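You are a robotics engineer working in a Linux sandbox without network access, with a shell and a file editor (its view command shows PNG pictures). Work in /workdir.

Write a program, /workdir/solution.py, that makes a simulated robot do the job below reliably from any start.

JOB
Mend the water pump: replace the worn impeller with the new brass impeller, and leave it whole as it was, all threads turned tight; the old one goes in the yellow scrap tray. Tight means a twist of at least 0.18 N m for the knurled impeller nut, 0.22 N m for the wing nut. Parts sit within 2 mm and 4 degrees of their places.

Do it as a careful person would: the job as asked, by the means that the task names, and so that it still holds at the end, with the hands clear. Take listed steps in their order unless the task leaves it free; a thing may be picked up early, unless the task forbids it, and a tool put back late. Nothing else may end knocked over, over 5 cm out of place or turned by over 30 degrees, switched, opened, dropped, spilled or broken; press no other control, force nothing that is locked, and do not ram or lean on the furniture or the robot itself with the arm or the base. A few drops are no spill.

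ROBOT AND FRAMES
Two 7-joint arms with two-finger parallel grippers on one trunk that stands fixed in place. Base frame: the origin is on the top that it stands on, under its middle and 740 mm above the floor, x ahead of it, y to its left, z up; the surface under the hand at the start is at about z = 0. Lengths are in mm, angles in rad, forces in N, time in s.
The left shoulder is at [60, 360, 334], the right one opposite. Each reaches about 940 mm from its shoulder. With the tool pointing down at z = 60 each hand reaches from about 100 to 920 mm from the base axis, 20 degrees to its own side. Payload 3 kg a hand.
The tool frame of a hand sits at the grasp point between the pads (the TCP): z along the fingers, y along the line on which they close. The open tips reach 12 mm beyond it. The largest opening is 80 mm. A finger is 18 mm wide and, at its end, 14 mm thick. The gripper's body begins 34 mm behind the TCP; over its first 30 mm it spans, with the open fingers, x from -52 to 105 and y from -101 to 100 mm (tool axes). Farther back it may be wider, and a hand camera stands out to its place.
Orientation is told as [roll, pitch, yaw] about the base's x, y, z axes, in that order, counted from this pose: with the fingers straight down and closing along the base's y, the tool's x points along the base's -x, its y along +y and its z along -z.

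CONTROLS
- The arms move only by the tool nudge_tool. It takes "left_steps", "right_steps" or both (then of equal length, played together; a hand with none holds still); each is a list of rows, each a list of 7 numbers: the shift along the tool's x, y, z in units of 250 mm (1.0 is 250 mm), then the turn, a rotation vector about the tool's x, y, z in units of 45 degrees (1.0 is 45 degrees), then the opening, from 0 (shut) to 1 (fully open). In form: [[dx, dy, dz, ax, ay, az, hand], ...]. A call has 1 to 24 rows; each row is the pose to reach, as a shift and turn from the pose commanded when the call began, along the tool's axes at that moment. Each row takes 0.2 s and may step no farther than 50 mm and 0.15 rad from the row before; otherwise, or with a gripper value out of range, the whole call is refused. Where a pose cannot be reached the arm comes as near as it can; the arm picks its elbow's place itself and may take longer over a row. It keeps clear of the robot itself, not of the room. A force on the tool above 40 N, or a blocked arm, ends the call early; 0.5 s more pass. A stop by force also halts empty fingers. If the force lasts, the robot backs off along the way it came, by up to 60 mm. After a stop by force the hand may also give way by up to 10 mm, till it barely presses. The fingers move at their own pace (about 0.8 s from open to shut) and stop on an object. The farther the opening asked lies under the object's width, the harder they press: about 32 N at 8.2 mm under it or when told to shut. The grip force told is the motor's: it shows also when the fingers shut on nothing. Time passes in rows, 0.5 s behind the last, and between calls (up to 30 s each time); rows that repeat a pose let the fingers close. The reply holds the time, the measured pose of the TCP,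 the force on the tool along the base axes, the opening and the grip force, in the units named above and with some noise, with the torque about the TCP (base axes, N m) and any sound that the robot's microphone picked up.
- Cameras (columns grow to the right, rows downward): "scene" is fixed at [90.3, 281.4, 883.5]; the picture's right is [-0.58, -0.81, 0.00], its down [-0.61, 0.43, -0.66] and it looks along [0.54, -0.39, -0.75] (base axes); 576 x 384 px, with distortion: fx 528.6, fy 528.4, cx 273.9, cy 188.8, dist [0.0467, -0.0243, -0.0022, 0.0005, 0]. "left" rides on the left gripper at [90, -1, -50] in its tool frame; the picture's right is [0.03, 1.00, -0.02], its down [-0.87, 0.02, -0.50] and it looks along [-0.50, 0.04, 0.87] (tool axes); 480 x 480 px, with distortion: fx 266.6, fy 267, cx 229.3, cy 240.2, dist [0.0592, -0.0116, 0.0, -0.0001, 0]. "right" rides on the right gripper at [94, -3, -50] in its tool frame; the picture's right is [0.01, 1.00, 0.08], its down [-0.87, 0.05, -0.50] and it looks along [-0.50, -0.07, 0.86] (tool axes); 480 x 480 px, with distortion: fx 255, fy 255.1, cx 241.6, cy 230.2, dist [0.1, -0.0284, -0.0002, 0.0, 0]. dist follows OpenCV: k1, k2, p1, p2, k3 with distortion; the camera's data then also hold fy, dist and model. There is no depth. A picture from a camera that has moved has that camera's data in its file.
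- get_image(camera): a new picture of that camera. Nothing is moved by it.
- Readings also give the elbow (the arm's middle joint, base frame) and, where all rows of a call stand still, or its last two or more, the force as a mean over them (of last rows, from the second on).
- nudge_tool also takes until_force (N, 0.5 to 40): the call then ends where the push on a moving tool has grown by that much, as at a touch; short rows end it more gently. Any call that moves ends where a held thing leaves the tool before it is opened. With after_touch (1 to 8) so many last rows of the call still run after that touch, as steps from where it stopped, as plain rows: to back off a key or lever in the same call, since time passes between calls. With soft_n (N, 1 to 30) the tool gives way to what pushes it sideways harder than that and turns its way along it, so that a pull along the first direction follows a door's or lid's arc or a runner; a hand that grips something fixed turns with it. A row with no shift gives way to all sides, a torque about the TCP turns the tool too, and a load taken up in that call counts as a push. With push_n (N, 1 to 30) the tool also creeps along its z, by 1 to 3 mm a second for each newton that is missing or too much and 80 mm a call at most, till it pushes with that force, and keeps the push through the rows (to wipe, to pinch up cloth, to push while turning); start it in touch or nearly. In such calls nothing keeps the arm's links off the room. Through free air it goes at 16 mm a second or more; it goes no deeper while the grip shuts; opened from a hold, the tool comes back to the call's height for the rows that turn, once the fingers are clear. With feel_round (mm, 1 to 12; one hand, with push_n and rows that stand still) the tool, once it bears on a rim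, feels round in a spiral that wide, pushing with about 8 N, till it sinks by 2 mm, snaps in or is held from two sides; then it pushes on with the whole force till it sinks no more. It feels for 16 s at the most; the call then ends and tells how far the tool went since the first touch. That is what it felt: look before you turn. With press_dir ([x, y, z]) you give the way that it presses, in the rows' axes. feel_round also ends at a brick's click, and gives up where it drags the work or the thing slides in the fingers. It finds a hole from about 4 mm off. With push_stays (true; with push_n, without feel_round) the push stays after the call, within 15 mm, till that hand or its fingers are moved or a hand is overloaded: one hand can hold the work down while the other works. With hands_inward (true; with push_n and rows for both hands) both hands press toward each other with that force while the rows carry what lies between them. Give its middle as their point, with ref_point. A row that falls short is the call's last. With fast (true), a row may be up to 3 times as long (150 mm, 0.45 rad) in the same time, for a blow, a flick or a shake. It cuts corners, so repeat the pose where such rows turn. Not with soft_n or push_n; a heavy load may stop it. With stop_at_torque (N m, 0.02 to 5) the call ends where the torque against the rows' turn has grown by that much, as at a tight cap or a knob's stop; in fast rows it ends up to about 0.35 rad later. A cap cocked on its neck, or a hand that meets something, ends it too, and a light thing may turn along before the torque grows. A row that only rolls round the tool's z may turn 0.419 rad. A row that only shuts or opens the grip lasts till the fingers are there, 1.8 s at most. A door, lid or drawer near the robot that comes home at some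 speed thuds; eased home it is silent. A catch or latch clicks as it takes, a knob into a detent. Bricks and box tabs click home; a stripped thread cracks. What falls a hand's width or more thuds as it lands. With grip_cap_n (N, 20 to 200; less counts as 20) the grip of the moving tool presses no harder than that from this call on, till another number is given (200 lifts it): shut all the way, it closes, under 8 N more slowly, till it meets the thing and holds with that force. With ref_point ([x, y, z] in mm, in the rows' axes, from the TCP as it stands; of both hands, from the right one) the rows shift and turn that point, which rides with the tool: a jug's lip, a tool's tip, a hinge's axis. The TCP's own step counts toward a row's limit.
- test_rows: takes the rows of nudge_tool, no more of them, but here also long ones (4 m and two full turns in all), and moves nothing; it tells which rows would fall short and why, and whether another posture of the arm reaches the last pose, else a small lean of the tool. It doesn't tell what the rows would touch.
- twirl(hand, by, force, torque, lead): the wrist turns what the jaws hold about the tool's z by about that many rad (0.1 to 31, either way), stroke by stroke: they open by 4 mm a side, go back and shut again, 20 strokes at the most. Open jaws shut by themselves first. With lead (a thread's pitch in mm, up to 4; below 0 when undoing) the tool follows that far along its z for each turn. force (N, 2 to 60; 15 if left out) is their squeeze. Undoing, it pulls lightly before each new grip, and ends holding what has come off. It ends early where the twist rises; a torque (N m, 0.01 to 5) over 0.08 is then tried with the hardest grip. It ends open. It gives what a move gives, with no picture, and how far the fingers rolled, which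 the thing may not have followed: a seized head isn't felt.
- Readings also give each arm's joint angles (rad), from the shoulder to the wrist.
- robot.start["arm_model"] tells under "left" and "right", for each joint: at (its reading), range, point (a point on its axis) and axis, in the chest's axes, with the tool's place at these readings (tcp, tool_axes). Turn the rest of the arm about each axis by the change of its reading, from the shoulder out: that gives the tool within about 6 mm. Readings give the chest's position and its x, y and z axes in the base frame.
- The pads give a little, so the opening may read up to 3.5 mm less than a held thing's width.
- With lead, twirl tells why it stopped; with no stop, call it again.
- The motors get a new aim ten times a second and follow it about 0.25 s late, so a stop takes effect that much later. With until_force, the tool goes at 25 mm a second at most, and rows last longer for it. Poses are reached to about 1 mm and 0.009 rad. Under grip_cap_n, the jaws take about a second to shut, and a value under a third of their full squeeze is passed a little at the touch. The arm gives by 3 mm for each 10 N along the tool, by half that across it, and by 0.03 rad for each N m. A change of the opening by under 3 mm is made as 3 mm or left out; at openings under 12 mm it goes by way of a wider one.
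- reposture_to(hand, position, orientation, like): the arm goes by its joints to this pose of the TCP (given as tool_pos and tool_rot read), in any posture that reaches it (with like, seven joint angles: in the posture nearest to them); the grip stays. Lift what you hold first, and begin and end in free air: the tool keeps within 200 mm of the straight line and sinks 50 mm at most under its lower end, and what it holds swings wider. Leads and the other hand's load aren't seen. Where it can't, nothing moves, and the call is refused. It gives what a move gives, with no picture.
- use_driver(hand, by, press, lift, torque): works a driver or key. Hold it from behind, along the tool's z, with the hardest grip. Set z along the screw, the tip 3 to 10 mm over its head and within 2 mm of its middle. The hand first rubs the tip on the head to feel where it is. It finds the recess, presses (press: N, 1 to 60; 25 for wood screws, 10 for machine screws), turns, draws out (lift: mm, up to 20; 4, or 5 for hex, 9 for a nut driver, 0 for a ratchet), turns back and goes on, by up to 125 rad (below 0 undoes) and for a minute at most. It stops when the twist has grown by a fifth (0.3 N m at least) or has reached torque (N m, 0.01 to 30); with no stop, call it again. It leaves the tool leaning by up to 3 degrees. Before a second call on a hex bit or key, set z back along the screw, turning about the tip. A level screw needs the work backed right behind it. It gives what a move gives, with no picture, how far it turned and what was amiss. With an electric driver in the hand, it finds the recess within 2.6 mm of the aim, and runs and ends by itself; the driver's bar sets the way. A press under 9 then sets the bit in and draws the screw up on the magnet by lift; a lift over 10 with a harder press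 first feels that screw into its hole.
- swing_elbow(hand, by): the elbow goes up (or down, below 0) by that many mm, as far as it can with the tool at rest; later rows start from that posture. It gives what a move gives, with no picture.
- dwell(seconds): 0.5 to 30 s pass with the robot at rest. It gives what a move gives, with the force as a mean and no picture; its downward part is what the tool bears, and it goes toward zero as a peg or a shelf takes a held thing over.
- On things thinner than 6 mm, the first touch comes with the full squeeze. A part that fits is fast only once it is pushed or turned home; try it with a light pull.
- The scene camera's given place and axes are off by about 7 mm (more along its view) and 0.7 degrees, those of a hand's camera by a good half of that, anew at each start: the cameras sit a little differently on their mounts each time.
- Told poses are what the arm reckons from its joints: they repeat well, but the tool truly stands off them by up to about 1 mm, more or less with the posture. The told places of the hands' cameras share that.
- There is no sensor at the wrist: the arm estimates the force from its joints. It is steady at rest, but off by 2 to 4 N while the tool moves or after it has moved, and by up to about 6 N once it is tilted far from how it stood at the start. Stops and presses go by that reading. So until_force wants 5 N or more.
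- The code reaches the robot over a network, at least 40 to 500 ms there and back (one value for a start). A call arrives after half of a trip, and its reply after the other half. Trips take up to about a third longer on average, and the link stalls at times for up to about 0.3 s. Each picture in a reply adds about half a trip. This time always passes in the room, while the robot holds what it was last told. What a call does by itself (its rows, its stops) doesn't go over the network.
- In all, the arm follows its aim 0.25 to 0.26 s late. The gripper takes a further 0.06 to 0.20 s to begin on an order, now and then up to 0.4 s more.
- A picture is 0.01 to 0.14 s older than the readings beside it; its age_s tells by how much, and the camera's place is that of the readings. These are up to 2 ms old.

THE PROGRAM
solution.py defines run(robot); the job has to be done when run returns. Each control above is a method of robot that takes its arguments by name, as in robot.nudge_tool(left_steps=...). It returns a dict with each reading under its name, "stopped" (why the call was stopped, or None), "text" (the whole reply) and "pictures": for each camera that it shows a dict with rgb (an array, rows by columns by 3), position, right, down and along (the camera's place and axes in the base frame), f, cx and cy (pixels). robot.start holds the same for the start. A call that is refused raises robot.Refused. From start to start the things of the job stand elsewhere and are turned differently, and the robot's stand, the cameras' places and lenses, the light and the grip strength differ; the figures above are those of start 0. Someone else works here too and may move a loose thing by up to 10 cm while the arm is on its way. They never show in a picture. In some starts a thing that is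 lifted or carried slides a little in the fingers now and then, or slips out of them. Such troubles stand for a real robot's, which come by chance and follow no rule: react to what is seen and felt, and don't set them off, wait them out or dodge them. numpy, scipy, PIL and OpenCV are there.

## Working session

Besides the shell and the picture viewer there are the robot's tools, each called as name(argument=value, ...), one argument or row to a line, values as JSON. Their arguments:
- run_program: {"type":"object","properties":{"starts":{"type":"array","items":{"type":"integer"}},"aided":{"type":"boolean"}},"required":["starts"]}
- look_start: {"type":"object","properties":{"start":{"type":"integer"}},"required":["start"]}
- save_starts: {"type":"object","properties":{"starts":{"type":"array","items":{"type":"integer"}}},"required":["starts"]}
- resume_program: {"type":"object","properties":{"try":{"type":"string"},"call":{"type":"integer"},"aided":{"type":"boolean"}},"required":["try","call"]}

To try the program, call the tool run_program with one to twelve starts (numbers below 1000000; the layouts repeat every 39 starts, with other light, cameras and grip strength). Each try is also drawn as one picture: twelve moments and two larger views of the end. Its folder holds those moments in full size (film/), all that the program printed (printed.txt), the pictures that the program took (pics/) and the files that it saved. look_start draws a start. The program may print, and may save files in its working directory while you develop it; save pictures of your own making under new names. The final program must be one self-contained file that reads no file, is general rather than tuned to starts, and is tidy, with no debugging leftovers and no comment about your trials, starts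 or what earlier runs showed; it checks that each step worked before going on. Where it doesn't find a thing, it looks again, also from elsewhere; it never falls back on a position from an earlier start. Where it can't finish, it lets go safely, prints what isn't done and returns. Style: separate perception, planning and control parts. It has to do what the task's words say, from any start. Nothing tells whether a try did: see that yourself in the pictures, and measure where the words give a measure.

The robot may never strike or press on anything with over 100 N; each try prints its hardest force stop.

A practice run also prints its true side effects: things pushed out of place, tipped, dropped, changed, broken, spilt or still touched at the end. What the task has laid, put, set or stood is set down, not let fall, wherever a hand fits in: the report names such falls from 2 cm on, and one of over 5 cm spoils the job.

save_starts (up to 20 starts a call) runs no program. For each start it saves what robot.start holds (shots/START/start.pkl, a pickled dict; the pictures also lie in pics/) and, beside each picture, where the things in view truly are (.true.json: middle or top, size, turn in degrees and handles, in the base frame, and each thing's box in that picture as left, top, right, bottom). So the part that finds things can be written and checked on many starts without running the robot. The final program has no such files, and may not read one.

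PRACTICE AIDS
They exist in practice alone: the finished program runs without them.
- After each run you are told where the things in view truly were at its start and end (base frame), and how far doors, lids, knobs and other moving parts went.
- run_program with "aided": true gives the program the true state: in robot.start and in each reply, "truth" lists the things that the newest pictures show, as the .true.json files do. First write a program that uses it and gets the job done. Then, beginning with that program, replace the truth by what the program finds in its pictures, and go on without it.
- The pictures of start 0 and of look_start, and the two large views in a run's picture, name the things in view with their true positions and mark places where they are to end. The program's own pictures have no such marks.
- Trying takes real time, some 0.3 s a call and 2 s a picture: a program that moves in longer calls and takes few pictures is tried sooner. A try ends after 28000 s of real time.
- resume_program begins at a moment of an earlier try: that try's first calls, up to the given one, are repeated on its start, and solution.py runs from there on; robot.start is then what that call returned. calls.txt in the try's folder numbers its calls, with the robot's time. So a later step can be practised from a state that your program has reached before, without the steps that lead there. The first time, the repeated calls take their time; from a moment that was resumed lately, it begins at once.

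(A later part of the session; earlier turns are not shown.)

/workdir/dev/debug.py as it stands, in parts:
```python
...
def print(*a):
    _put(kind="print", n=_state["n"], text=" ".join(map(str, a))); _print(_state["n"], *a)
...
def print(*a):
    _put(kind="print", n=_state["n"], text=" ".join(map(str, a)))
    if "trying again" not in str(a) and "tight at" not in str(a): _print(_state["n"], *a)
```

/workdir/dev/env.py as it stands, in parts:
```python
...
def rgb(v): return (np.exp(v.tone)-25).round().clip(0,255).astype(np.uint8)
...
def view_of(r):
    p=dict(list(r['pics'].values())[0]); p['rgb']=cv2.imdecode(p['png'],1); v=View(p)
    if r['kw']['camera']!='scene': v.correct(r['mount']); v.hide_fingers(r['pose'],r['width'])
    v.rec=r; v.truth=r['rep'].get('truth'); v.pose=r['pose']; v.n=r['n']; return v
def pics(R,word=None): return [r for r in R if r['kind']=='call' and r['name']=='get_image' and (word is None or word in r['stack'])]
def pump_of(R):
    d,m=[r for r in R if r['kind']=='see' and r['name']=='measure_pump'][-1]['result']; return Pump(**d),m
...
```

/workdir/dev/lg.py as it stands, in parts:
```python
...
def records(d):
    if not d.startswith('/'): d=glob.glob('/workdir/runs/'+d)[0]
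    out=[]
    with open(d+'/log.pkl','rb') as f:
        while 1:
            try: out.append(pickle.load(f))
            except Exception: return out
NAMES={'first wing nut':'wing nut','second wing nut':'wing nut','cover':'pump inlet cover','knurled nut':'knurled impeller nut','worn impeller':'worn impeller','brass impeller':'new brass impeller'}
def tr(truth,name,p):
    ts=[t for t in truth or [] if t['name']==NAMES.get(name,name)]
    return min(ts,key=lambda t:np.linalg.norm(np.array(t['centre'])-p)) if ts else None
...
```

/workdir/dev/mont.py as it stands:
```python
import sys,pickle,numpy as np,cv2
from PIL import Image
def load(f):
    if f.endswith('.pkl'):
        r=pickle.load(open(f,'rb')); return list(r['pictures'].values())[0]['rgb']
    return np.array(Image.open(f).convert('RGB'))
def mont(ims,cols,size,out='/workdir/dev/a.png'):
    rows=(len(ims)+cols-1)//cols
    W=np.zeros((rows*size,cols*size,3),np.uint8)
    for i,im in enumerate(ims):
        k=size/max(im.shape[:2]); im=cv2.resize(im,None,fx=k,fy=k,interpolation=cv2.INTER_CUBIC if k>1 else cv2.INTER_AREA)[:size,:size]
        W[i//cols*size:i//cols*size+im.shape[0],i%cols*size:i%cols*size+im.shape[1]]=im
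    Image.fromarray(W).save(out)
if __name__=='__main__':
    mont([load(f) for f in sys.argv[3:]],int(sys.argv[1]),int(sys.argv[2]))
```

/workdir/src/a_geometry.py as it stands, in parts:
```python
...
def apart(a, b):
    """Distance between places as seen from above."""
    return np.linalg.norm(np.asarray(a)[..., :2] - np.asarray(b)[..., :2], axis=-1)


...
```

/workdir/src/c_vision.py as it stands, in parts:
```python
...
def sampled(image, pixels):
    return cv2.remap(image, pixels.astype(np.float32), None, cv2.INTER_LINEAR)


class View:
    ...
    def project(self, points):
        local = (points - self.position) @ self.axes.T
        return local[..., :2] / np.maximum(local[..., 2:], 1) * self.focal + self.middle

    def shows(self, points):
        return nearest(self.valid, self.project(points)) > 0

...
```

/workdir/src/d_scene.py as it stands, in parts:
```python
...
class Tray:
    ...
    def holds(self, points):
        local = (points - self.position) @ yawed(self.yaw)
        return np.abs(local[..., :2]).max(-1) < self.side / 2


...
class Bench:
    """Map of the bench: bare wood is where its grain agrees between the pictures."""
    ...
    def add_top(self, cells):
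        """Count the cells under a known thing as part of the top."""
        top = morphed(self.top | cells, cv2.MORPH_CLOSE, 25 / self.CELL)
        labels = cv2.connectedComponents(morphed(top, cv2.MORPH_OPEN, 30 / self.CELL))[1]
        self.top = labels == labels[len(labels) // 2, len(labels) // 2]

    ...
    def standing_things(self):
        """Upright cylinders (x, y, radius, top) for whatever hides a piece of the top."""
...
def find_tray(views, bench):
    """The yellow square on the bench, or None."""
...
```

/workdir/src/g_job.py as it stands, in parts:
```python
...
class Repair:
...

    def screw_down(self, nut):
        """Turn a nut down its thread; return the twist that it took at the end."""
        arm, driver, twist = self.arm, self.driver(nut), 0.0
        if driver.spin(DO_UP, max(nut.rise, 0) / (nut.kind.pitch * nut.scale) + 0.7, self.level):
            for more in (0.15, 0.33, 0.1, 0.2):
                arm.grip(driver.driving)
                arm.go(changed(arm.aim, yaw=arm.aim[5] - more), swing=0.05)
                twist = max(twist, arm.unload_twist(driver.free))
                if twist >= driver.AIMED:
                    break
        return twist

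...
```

View /workdir/runs/020_start17/film.png

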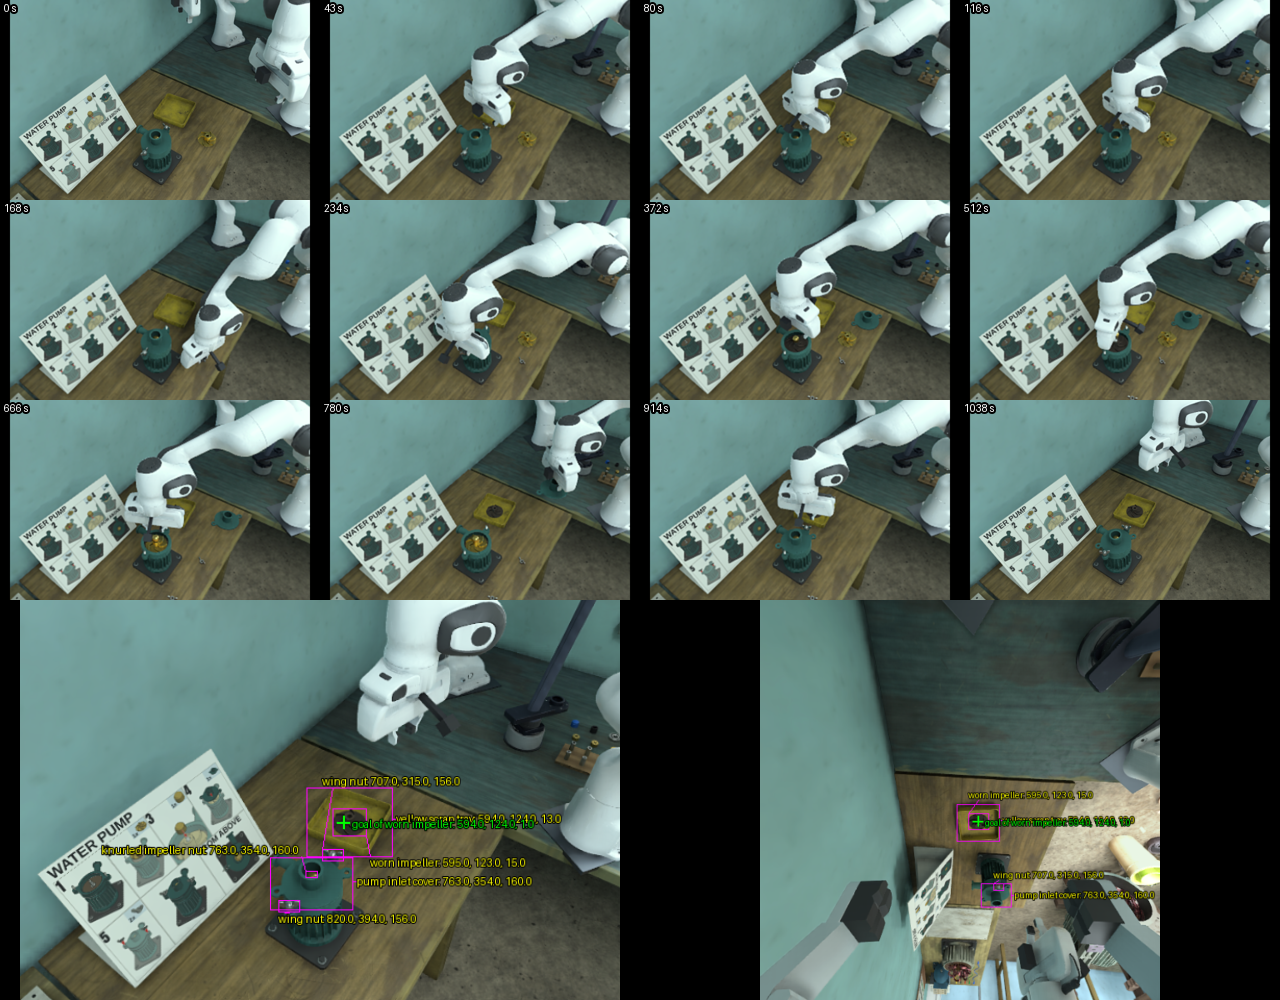

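```bash
cd /workdir; L="python3 dev/lg.py"; $L 020_start8 398 565 | grep 'SEE\|stopped\|unload\|PRINT' | sed 's/screw_down/sd/;s/stopped in row/st/' | cut -c1-210; python3 - <<'E'
import sys; sys.path.insert(0,'dev')
from lg import *
last=None
for r in records('020_start17'):
    if r['kind']=='call':
        t=tr(r['rep'].get('truth'),'cover',np.zeros(3))
        if t and t['yaw']!=last: last=t['yaw']; print(r['n'],last,end='; ')
E
```

```text
398 SEE locate_on_seat knurled nut 0.59 [738.3  -4.2 157.7] rise 0.4 err [-0.7 -0.2 -0.3] dyaw -71.1 tilt 0/0
398 PRINT knurled nut: tight at 0.41 N m
404 SEE locate_on_bench cover 0.79 [ 428.9 -264.4   -5.4] rise -147.9 err [-1.1  0.6 -1.4] dyaw 0.5 tilt 0/0
416 SEE locate_in_hand cover 0.65 [738.7  -4.1 187.6] rise 45.1 err [-0.3 -0.1 -0.4] dyaw -0.4 tilt 0/0
416 SEE check_hold cover 0.65 [738.7  -4.1 187.6] rise 45.1 err [-0.3 -0.1 -0.4] dyaw -0.4 tilt 0/0
420 t790 fit/put_on/lower [738.   -4.2 184.6] -0.002 0.005 -0.335 F[-1.  2. -3.] Mz0.19 w50.2 g33 HELD [-0.   0.2 15.6] tilt 0 st 23 (left hand): TOUCH
427 SEE locate_on_seat cover 0.58 [737.9  -4.4 142.6] rise 0.1 err [-1.1 -0.4 -1.4] dyaw -0.6 tilt 0/0
432 SEE locate_on_bench first wing nut 0.58 [588.5 105.2  -5.4] rise -158.2 err [-0.5  0.2 -1.4] dyaw 0.4 tilt 0/0
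443 SEE locate_in_hand first wing nut 0.39 [666.4 -16.8 188. ] rise 35.2 err [-0.6  0.2 -4. ] dyaw -0.2 tilt 0/0
443 SEE check_hold first wing nut 0.39 [666.4 -16.8 188. ] rise 35.2 err [-0.6  0.2 -4. ] dyaw -0.2 tilt 0/0
447 t830 fit/put_on/lower [666.9 -16.7 175. ] 0.000 0.000 -1.307 F[0. 0. 2.] Mz0.15 w16.5 g33 HELD [-0.3  0.   3. ] tilt 0 st 12 (left hand): TOUCH
454 SEE locate_on_seat first wing nut 0.52 [666.6 -17.2 160.5] rise 7.6 err [-0.4 -0.2 -1.5] dyaw -0.3 tilt 0/0
484 t924 fit/sd/spin [666.7 -17.1 179.7] -0.003 0.002 -1.220 F[1. 2. 1.] Mz0.18 w17.0 g1 nut [667.0, -17.0, 165.0] y144.0 t0 st 6 (left hand): the torque grew by the amount asked
487 t928 sd/unload_twist/grip [666.8 -17.2 179.6] -0.002 0.003 -1.376 F[ 0. -0.  0.] Mz0.11 w32.2 g0  
490 t932 sd/unload_twist/grip [666.9 -17.1 179.6] -0.004 0.001 -1.702 F[ 1.  0. -0.] Mz0.17 w31.5 g0  
495 SEE locate_on_seat first wing nut 0.45 [666.6 -17.4 152.8] rise 0.0 err [-0.4 -0.4 -1.2] dyaw -0.3 tilt 0/0
495 PRINT first wing nut: tight at 1.01 N m
500 SEE locate_on_bench second wing nut 0.56 [408.8 -34.2  -5.4] rise -158.2 err [-0.2  0.8 -1.4] dyaw 1.2 tilt 0/0
511 SEE locate_in_hand second wing nut 0.47 [810.3   8.4 189.7] rise 36.9 err [-0.7 -0.6 -1.3] dyaw -0.1 tilt 1/1
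511 SEE check_hold second wing nut 0.47 [810.3   8.4 189.7] rise 36.9 err [-0.7 -0.6 -1.3] dyaw -0.1 tilt 1/1
515 t972 fit/put_on/lower [810.2   8.8 175.6] 0.005 -0.157 -0.782 F[1. 0. 2.] Mz0.12 w16.3 g33 HELD [0.1 0.7 3.6] tilt 0 st 12 (left hand): TOUCH
522 SEE locate_on_seat second wing nut 0.47 [809.8   8.8 160.1] rise 7.3 err [-1.2 -0.2 -1.9] dyaw -0.6 tilt 0/0
552 t1068 fit/sd/spin [809.8   9.6 179.2] 0.071 -0.129 -0.940 F[-1.  2.  2.] Mz0.21 w23.4 g2 nut [811.0, 9.0, 165.0] y153.0 t0 st 6 (left hand): the torque grew by the amount asked
555 t1072 sd/unload_twist/grip [809.5   8.7 178.8] 0.096 -0.117 -1.105 F[0. 2. 2.] Mz0.15 w32.2 g0  
558 t1076 sd/unload_twist/grip [809.7   9.  178.8] 0.124 -0.084 -1.429 F[0. 0. 0.] Mz0.25 w32.2 g0  
563 SEE locate_on_seat second wing nut 0.39 [810.    8.7 152.5] rise -0.3 err [-1.  -0.3 -1.5] dyaw 0.2 tilt 0/0
563 PRINT second wing nut: tight at 0.94 N m
565 PRINT done
1 -145.0; 183 178.0; 456 -145.0; 459 177.0; 
```

```bash
cd /workdir; L="python3 dev/lg.py"; $L 020_start12 279 292 | cut -c1-190 | grep -v 'travel\|PIC' ; $L 020_start12 320 326 | cut -c1-290; python3 - <<'E'
import sys; sys.path.insert(0,'dev')
from lg import *
last=None
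for r in records('020_start8'):
    if r['kind']=='call' and 'text' in r['rep']:
        t=[l for l in r['rep']['text'].split('\n') if l.startswith('stops so')]
        if t and t!=last: print(r['n'],t,r['stack'],r['rep']['stopped']); last=t
E
cat > dev/t_bench.py <<'E'
from env import *
ims=[]
for d in sum([sorted(glob.glob('/workdir/runs/'+a)) for a in sys.argv[1:]],[]):
    R=records(d); pump,m=pump_of(R)
    V=[]
    for r in pics(R,'survey')[-10:]: r['mount']=m; V.append(view_of(r))
    b=Bench(V,pump); tray=find_tray(V[:6],b); T={x['name']:x for v in V for x in v.truth}
    b.add_top(tray.holds(b.places)|(apart(b.places,T['new brass impeller']['centre'])<50))
    im=np.nanmedian([np.where(v.shows(b.places)[...,None],sampled(rgb(v).astype(np.float32),v.project(b.places)),np.nan) for v in V],0)
    im=np.nan_to_num(im).astype(np.uint8)
    cv2.drawContours(im,cv2.findContours(b.top.astype(np.uint8),cv2.RETR_LIST,1)[0],-1,(0,255,0),1)
    px=lambda p:tuple(int(a) for a in (np.array(p)[:2]-b.places[0,0,:2])/b.CELL)
    for s in b.standing_things(): cv2.circle(im,px(s),1,(255,0,int(min(255,max(0,s[3])))),-1)
    cv2.putText(im,d[-7:],(5,20),0,.6,(255,255,255),1)
    ims.append(im[60:400,20:360])
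mont(ims,4,390)
E
cd dev; python3 -W ignore t_bench.py '018*' '019_start[129]*'
```

```text
279 t528 park/take [ 616.8 -292.7  189.3] 0.000 -0.003 0.910 F[-1. -1. -0.] Mz-0.09 w22.8 g40 HELD [0.7 0.4 5.3] tilt 0 
281 PRINT knurled nut: it slipped out of the fingers; trying again
282 t532 park/recover/grip [374.  -95.4 220.7] -0.007 0.000 1.545 F[ 1. -0.  1.] Mz-0.04 w0.0 g30 HELD [-13.4 -36.1 217. ] tilt 172 
283 t534 park/recover/grip [374.  -95.4 220.7] -0.007 0.000 1.545 F[ 1. -0.  1.] Mz-0.04 w11.9 g0  
284 t534 park/recover [374.  -95.4 220.7] -0.007 0.000 1.545 F[ 1. -0.  1.] Mz-0.03 w11.9 g0  
289 t542 find/see_on_bench/grip [374.7 -95.9  61.2] 0.002 0.002 1.807 F[1. 0. 2.] Mz0.04 w79.9 g0  
290 SEE locate_on_bench knurled nut 0.10 [388.  -83.3  -6.6] rise -153.5 err [-23.   -0.3  -0.6] dyaw 44.6 tilt 0/180
320 PIC scrap/put_in_tray/look/look
320 SEE find_tray {'position': array([ 323.1, -355.8,   -6.6]), 'yaw': np.float64(-0.0054649485189632785), 'side': np.float64(135.48814962415466)}
321 t590 carry/reach_to/travel [ 322.7 -355.9  220.6] -0.002 -0.001 -0.786 F[ 1.  0. -1.] Mz0.02 w24.1 g40 HELD [ 0.4 -0.5 12.6] tilt 0 
322 t591 carry/reach_to/travel [ 322.9 -355.7  184.9] -0.002 -0.002 -0.784 F[ 2. -0. -2.] Mz-0.1 w24.1 g40 HELD [ 0.4 -0.8 11.9] tilt 0 right hand out of reach, approached as far as the arm can: row 3 (row 3: the arm would meet the robot's body; short by 18.0 mm and 0.0 rad)
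323 t592 carry/reach_to/travel [ 322.9 -355.6  184.9] -0.004 -0.002 -0.784 F[ 1. -0. -2.] Mz-0.11 w24.1 g40 HELD [ 0.4 -0.9 11.9] tilt 0 right hand out of reach, approached as far as the arm can: row 1 (row 1: the arm would meet the robot's body; short by 18.0 mm and 0.0 rad)
324 PIC scrap/put_in_tray/set_down/carry/check_hold/look
324 SEE locate_in_hand worn impeller 0.62 [ 323.2 -356.2  158.1] rise 38.8 err [ 1.2 -0.2 -0.9] dyaw 3.3 tilt 0/0
324 SEE check_hold worn impeller 0.62 [ 323.2 -356.2  158.1] rise 38.8 err [ 1.2 -0.2 -0.9] dyaw 3.3 tilt 0/0
325 t593 set_down/carry/settle [ 322.9 -355.8  184.3] -0.004 -0.002 -0.784 F[ 1. -0. -1.] Mz-0.08 w24.1 g40 HELD [ 0.5 -0.7 12.3] tilt 0 right hand out of reach, approached as far as the arm can: row 1 (row 1: the arm would meet the robot's body; short by 4.0 mm and 0.0 rad)
325 PRINT CRASH Refused('row 1 steps farther than a row can; nothing moved') ['play:932', '_call:1396', 'call:68', '_answer:54']
126 ['stops so far: 1, the hardest at 55 N'] ['park', 'take', 'unscrew', 'spin'] stopped in row 6 (left hand): the force on the tool passed its limit at 55 N (the readings are from after the stop); the commanded pose is now the measured one
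```

View /workdir/dev/a.png

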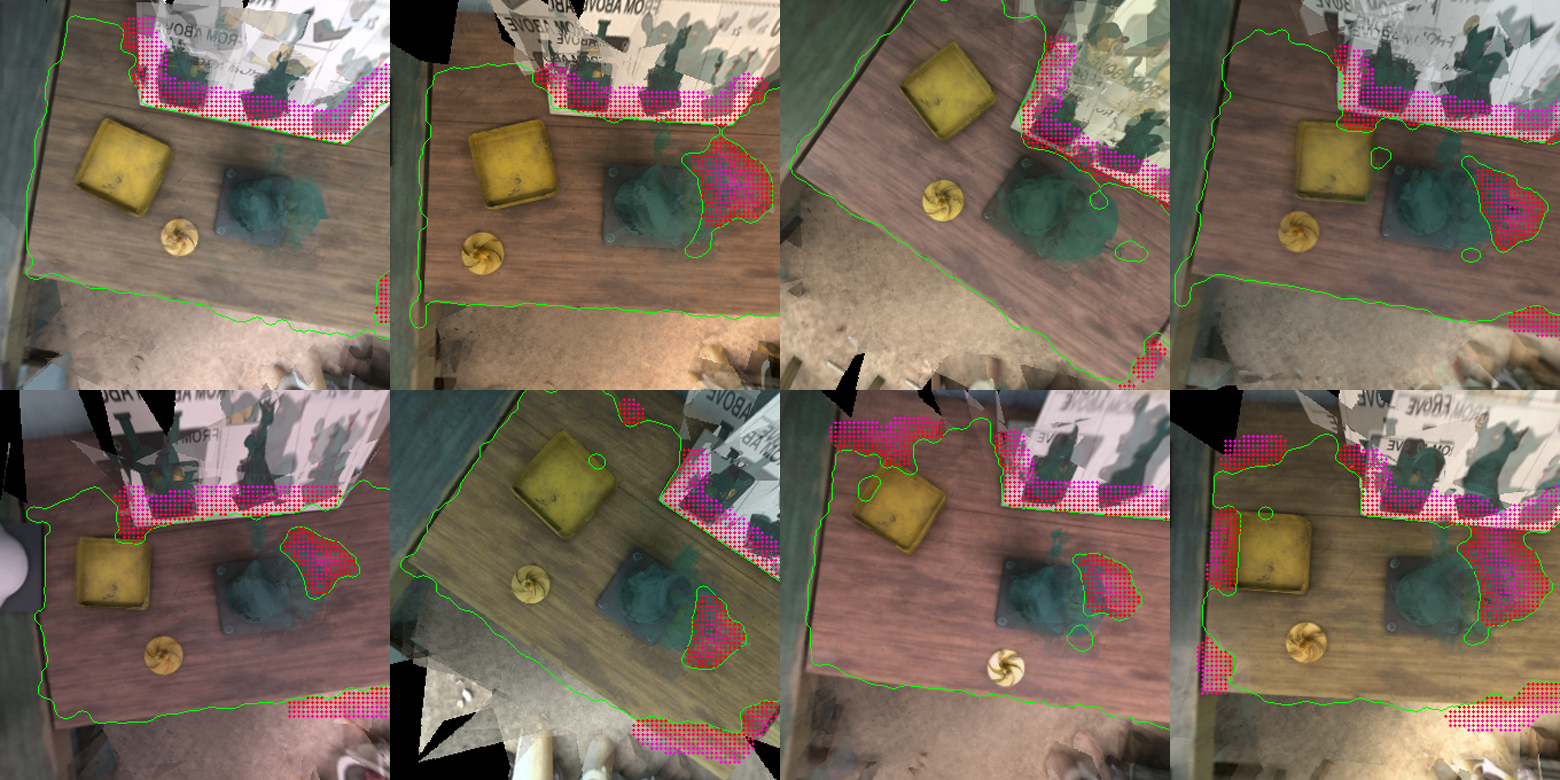

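```bash
cd /workdir; ls; ls dev; wc -l src/*.py
```

```text
__pycache__
dev
pics
runs
shots
solution.py
src
start0
a.png
build.sh
debug.py
e1.py
ed.py
env.py
jt.py
lg.py
lib0.py
mont.py
names.py
p0.py
scenes0.png
scenes1.png
summ.py
t1.py
t2.py
t_b.py
t_bench.py
t_coarse.py
t_ik.py
t_parts.py
t_pump.py
t_scene.py
t_table.py
t_tray.py
t_wing.py
x1.py
   86 src/a_geometry.py
  132 src/b_shapes.py
  144 src/c_vision.py
  284 src/d_scene.py
  236 src/e_planning.py
  133 src/f_control.py
  362 src/g_job.py
 1377 total
```

```bash
cd /workdir; cat src/a_geometry.py src/b_shapes.py
```

```text
"""Mend the water pump: open it, change the impeller for the brass one, and close it tight.

Lengths are in mm, angles in rad, and places in the robot's base frame. A hand pose is the
vector (x, y, z, lean x, lean y, yaw): fingers down, turned by yaw, then tipped by the lean.
"""

import math
from dataclasses import dataclass, replace

import cv2
import numpy as np
from scipy.optimize import least_squares
from scipy.spatial.transform import Rotation


class Setback(Exception):
    """A step did not work out; it may be tried again."""


class GiveUp(Exception):
    """The job cannot be finished."""


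# --------------------------------------------------------------------------------------
# Geometry
# --------------------------------------------------------------------------------------

PI = math.pi
UP = np.array([0.0, 0.0, 1.0])
FINGERS_DOWN = np.diag([-1.0, 1.0, -1.0])


def turn(vector):
    return Rotation.from_rotvec(vector).as_matrix()


def yawed(yaw):
    return turn([0, 0, yaw])


def heading(yaw):
    return np.array([math.cos(yaw), math.sin(yaw), 0.0])


def yaw_of(vector):
    return math.atan2(vector[1], vector[0])


def wrap(angle, period=2 * PI):
    return (angle + period / 2) % period - period / 2


def apart(a, b):
    """Distance between places as seen from above."""
    return np.linalg.norm(np.asarray(a)[..., :2] - np.asarray(b)[..., :2], axis=-1)


def grid(centre, reach, step):
    """Level square of places around a centre, as an array of rows by columns by 3."""
    line = np.arange(-(reach // step), reach // step + 1) * step
    x, y = np.meshgrid(line, line)
    return np.dstack([x, y, 0 * x]) + centre


def upright_pose(position, yaw):
    return np.array([*position, 0.0, 0.0, yaw])


def changed(pose, rise=0.0, z=None, yaw=None):
    pose = np.array(pose, float)
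    pose[2] = (pose[2] if z is None else z) + rise
    pose[5] = pose[5] if yaw is None else yaw
    return pose


def hand_axes(pose):
    return turn([pose[3], pose[4], 0]) @ yawed(pose[5]) @ FINGERS_DOWN


def hand_pose(position, axes, yaw_near):
    sine = np.cross(UP, -axes[:, 2])
    lean = sine / np.sinc(math.atan2(np.linalg.norm(sine), -axes[2, 2]) / PI)
    yaw = yaw_of(turn(-lean) @ -axes[:, 0])
    return np.array([*position, lean[0], lean[1], yaw_near + wrap(yaw - yaw_near)])


# --------------------------------------------------------------------------------------
# Shapes of the parts, at unit scale, with the origin in the middle of the foot
#
# An outline is an array of edge points, each with its place, its tangent and the normals
# of two faces. The edge shows where just one of these faces looks at the camera.
# --------------------------------------------------------------------------------------

PUMP_TOP = 181.9
STUD_OFFSET = 67.0
STUD_TOP = 163.7
SHAFT_TOP = 161.0
TRAY_RIM = 29.0
TRAY_FLOOR = 4.0

TOP, WALL, BOTTOM, NO_FACE = (0, 1), (1, 0), (0, -1), (0, 0)


def ring(radius, z, angles, faces=(TOP, NO_FACE), x=0.0):
    """Level circle; its faces are given as (outward, upward) normals."""
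    if np.isscalar(angles):
        angles = np.arange(angles) * 2 * PI / angles
    out = np.c_[np.cos(angles), np.sin(angles), 0 * angles]
    normals = [out * outward + UP * upward for outward, upward in faces]
    return np.stack([out * radius + [x, 0, z], np.cross(UP, out), *normals], 1)


def line(start, end, count, face=UP, other=(0, 0, 0)):
    span = np.subtract(end, start)
    share = (np.arange(count)[:, None] + 0.5) / count
    rest = [0 * share + vector for vector in (span / np.linalg.norm(span), face, other)]
    return np.stack([start + share * span, *rest], 1)


def placed(outline, position, axes, scale=1.0):
    outline = outline @ axes.T
    outline[:, 0] = outline[:, 0] * scale + position
    return outline


def repeated(count, *outlines):
    outline = np.concatenate(outlines)
    return np.concatenate([placed(outline, 0, yawed(2 * PI * k / count)) for k in range(count)])


def barrel(radius, low, high, count):
    """The two side lines of a cylinder, wherever it is seen from."""
    half = PI / 16
    side = line((radius, 0, low), (radius, 0, high), count, heading(half), heading(-half))
    return repeated(16, side)


def lathed(profile, count):
    """The rings of a convex turned body, from its (radius, z) profile going up."""
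    normals = np.diff(profile, axis=0)[:, ::-1] * [1, -1]
    rings = zip(profile[1:], normals, normals[1:])
    return np.concatenate([ring(*corner, count, faces) for corner, *faces in rings])


def wing_outline():
    corners = np.array([(5.6, 0, 10.2), (10.6, 0, 19.1), (16.1, 0, 19.9), (18.7, 0, 16.7),
                        (17.6, 0, 11.0), (8.2, 0, 1.8)])
    across = np.array([0, 1.8, 0])
    edges = [line(corner - across, corner + across, 1) for corner in corners[1:3]]
    for k, (start, end, count) in enumerate(zip(corners, corners[1:], (4, 4, 2, 1, 3))):
        rim = np.cross(end - start, across)
        for side in (across, -across):
            edges.append(line(start + side, end + side, count, rim, side * (k > 2)))
    return repeated(2, *edges)


def vane_outline():
    radii = np.arange(14.0, 39.0, 3.0)
    tops = [radius * heading(-0.036 * (40.3 - radius)) + 10.2 * UP for radius in radii]
    return repeated(6, *[line(start, end, 1) for start, end in zip(tops, tops[1:])])


COVER_RINGS = np.concatenate([
    repeated(2, ring(56.5, 9.3, np.linspace(0.26, PI - 0.26, 32), (TOP, WALL))),
    ring(23.05, 46.2, 24), ring(16.8, 46.2, 32)])
COVER_EARS = repeated(
    2, ring(11.0, 9.4, np.linspace(-1.7, 1.7, 12), (TOP, WALL), STUD_OFFSET),
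    line((57, 10, 9.4), (63, 10, 9.4), 3, UP, (0, 1, 0)),
    line((57, -10, 9.4), (63, -10, 9.4), 3, UP, (0, -1, 0)),
    ring(4.6, 9.4, 10, x=STUD_OFFSET))
WING_HUB = ring(8.08, 10.2, 20)
IMPELLER_RINGS = np.concatenate([
    lathed([(0, 0), (40.1, 0), (40.1, 3.0), (0, 3.0)], 40),
    ring(11.45, 25.9, 20), ring(5.5, 25.9, 14)])


@dataclass(frozen=True, eq=False)
class Kind:
    """What is known of a kind of part."""
    outline: np.ndarray
    period: float       # it looks the same after this turn; 0 if it is round
    discs: tuple        # (x, radius, height) of upright cylinders that contain it
    width: float        # between the pads
    tips: float         # height of the finger tips that hold it
    seat: float         # height of its foot over the bench in the whole pump
    entry: float        # height at which its foot meets the stud or shaft
    thread: float = 0   # length of thread that it is screwed down by
    pitch: float = 0

    @property
    def height(self):
        return max(height for _, _, height in self.discs)

    @property
    def radius(self):
        return max(abs(x) + radius for x, radius, _ in self.discs)


COVER = Kind(
    outline=np.concatenate([COVER_RINGS, COVER_EARS]), period=PI,
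    discs=((0, 57, 16), (0, 24, 46.2), (67, 11, 10), (-67, 11, 10)),
    width=46.0, tips=28.0, seat=135.7, entry=STUD_TOP - 3)
WING_NUT = Kind(
    outline=np.concatenate([WING_HUB, ring(4.6, 10.2, 14), wing_outline()]), period=PI,
    discs=((0, 19, 19.9),),
    width=15.5, tips=2.5, seat=145.2, entry=STUD_TOP, thread=8.5, pitch=1.17)
KNURLED_NUT = Kind(
    outline=np.concatenate([
        ring(11.6, 1.2, 24, (BOTTOM, WALL)), barrel(11.6, 1.2, 13.2, 3), ring(11.6, 13.2, 24),
        lathed([(11.0, 13.2), (10.2, 15.5), (8.2, 17.8), (4.8, 19.5), (0, 20.2)], 24)]), period=0.0,
    discs=((0, 12, 20.2),),
    width=22.3, tips=3.5, seat=149.3, entry=SHAFT_TOP, thread=8.3, pitch=1.0)
IMPELLER = Kind(
    outline=np.concatenate([IMPELLER_RINGS, vane_outline()]), period=PI / 3,
    discs=((0, 41, 12), (0, 12, 26.1)),
    width=23.0, tips=14.5, seat=122.4, entry=SHAFT_TOP)
```

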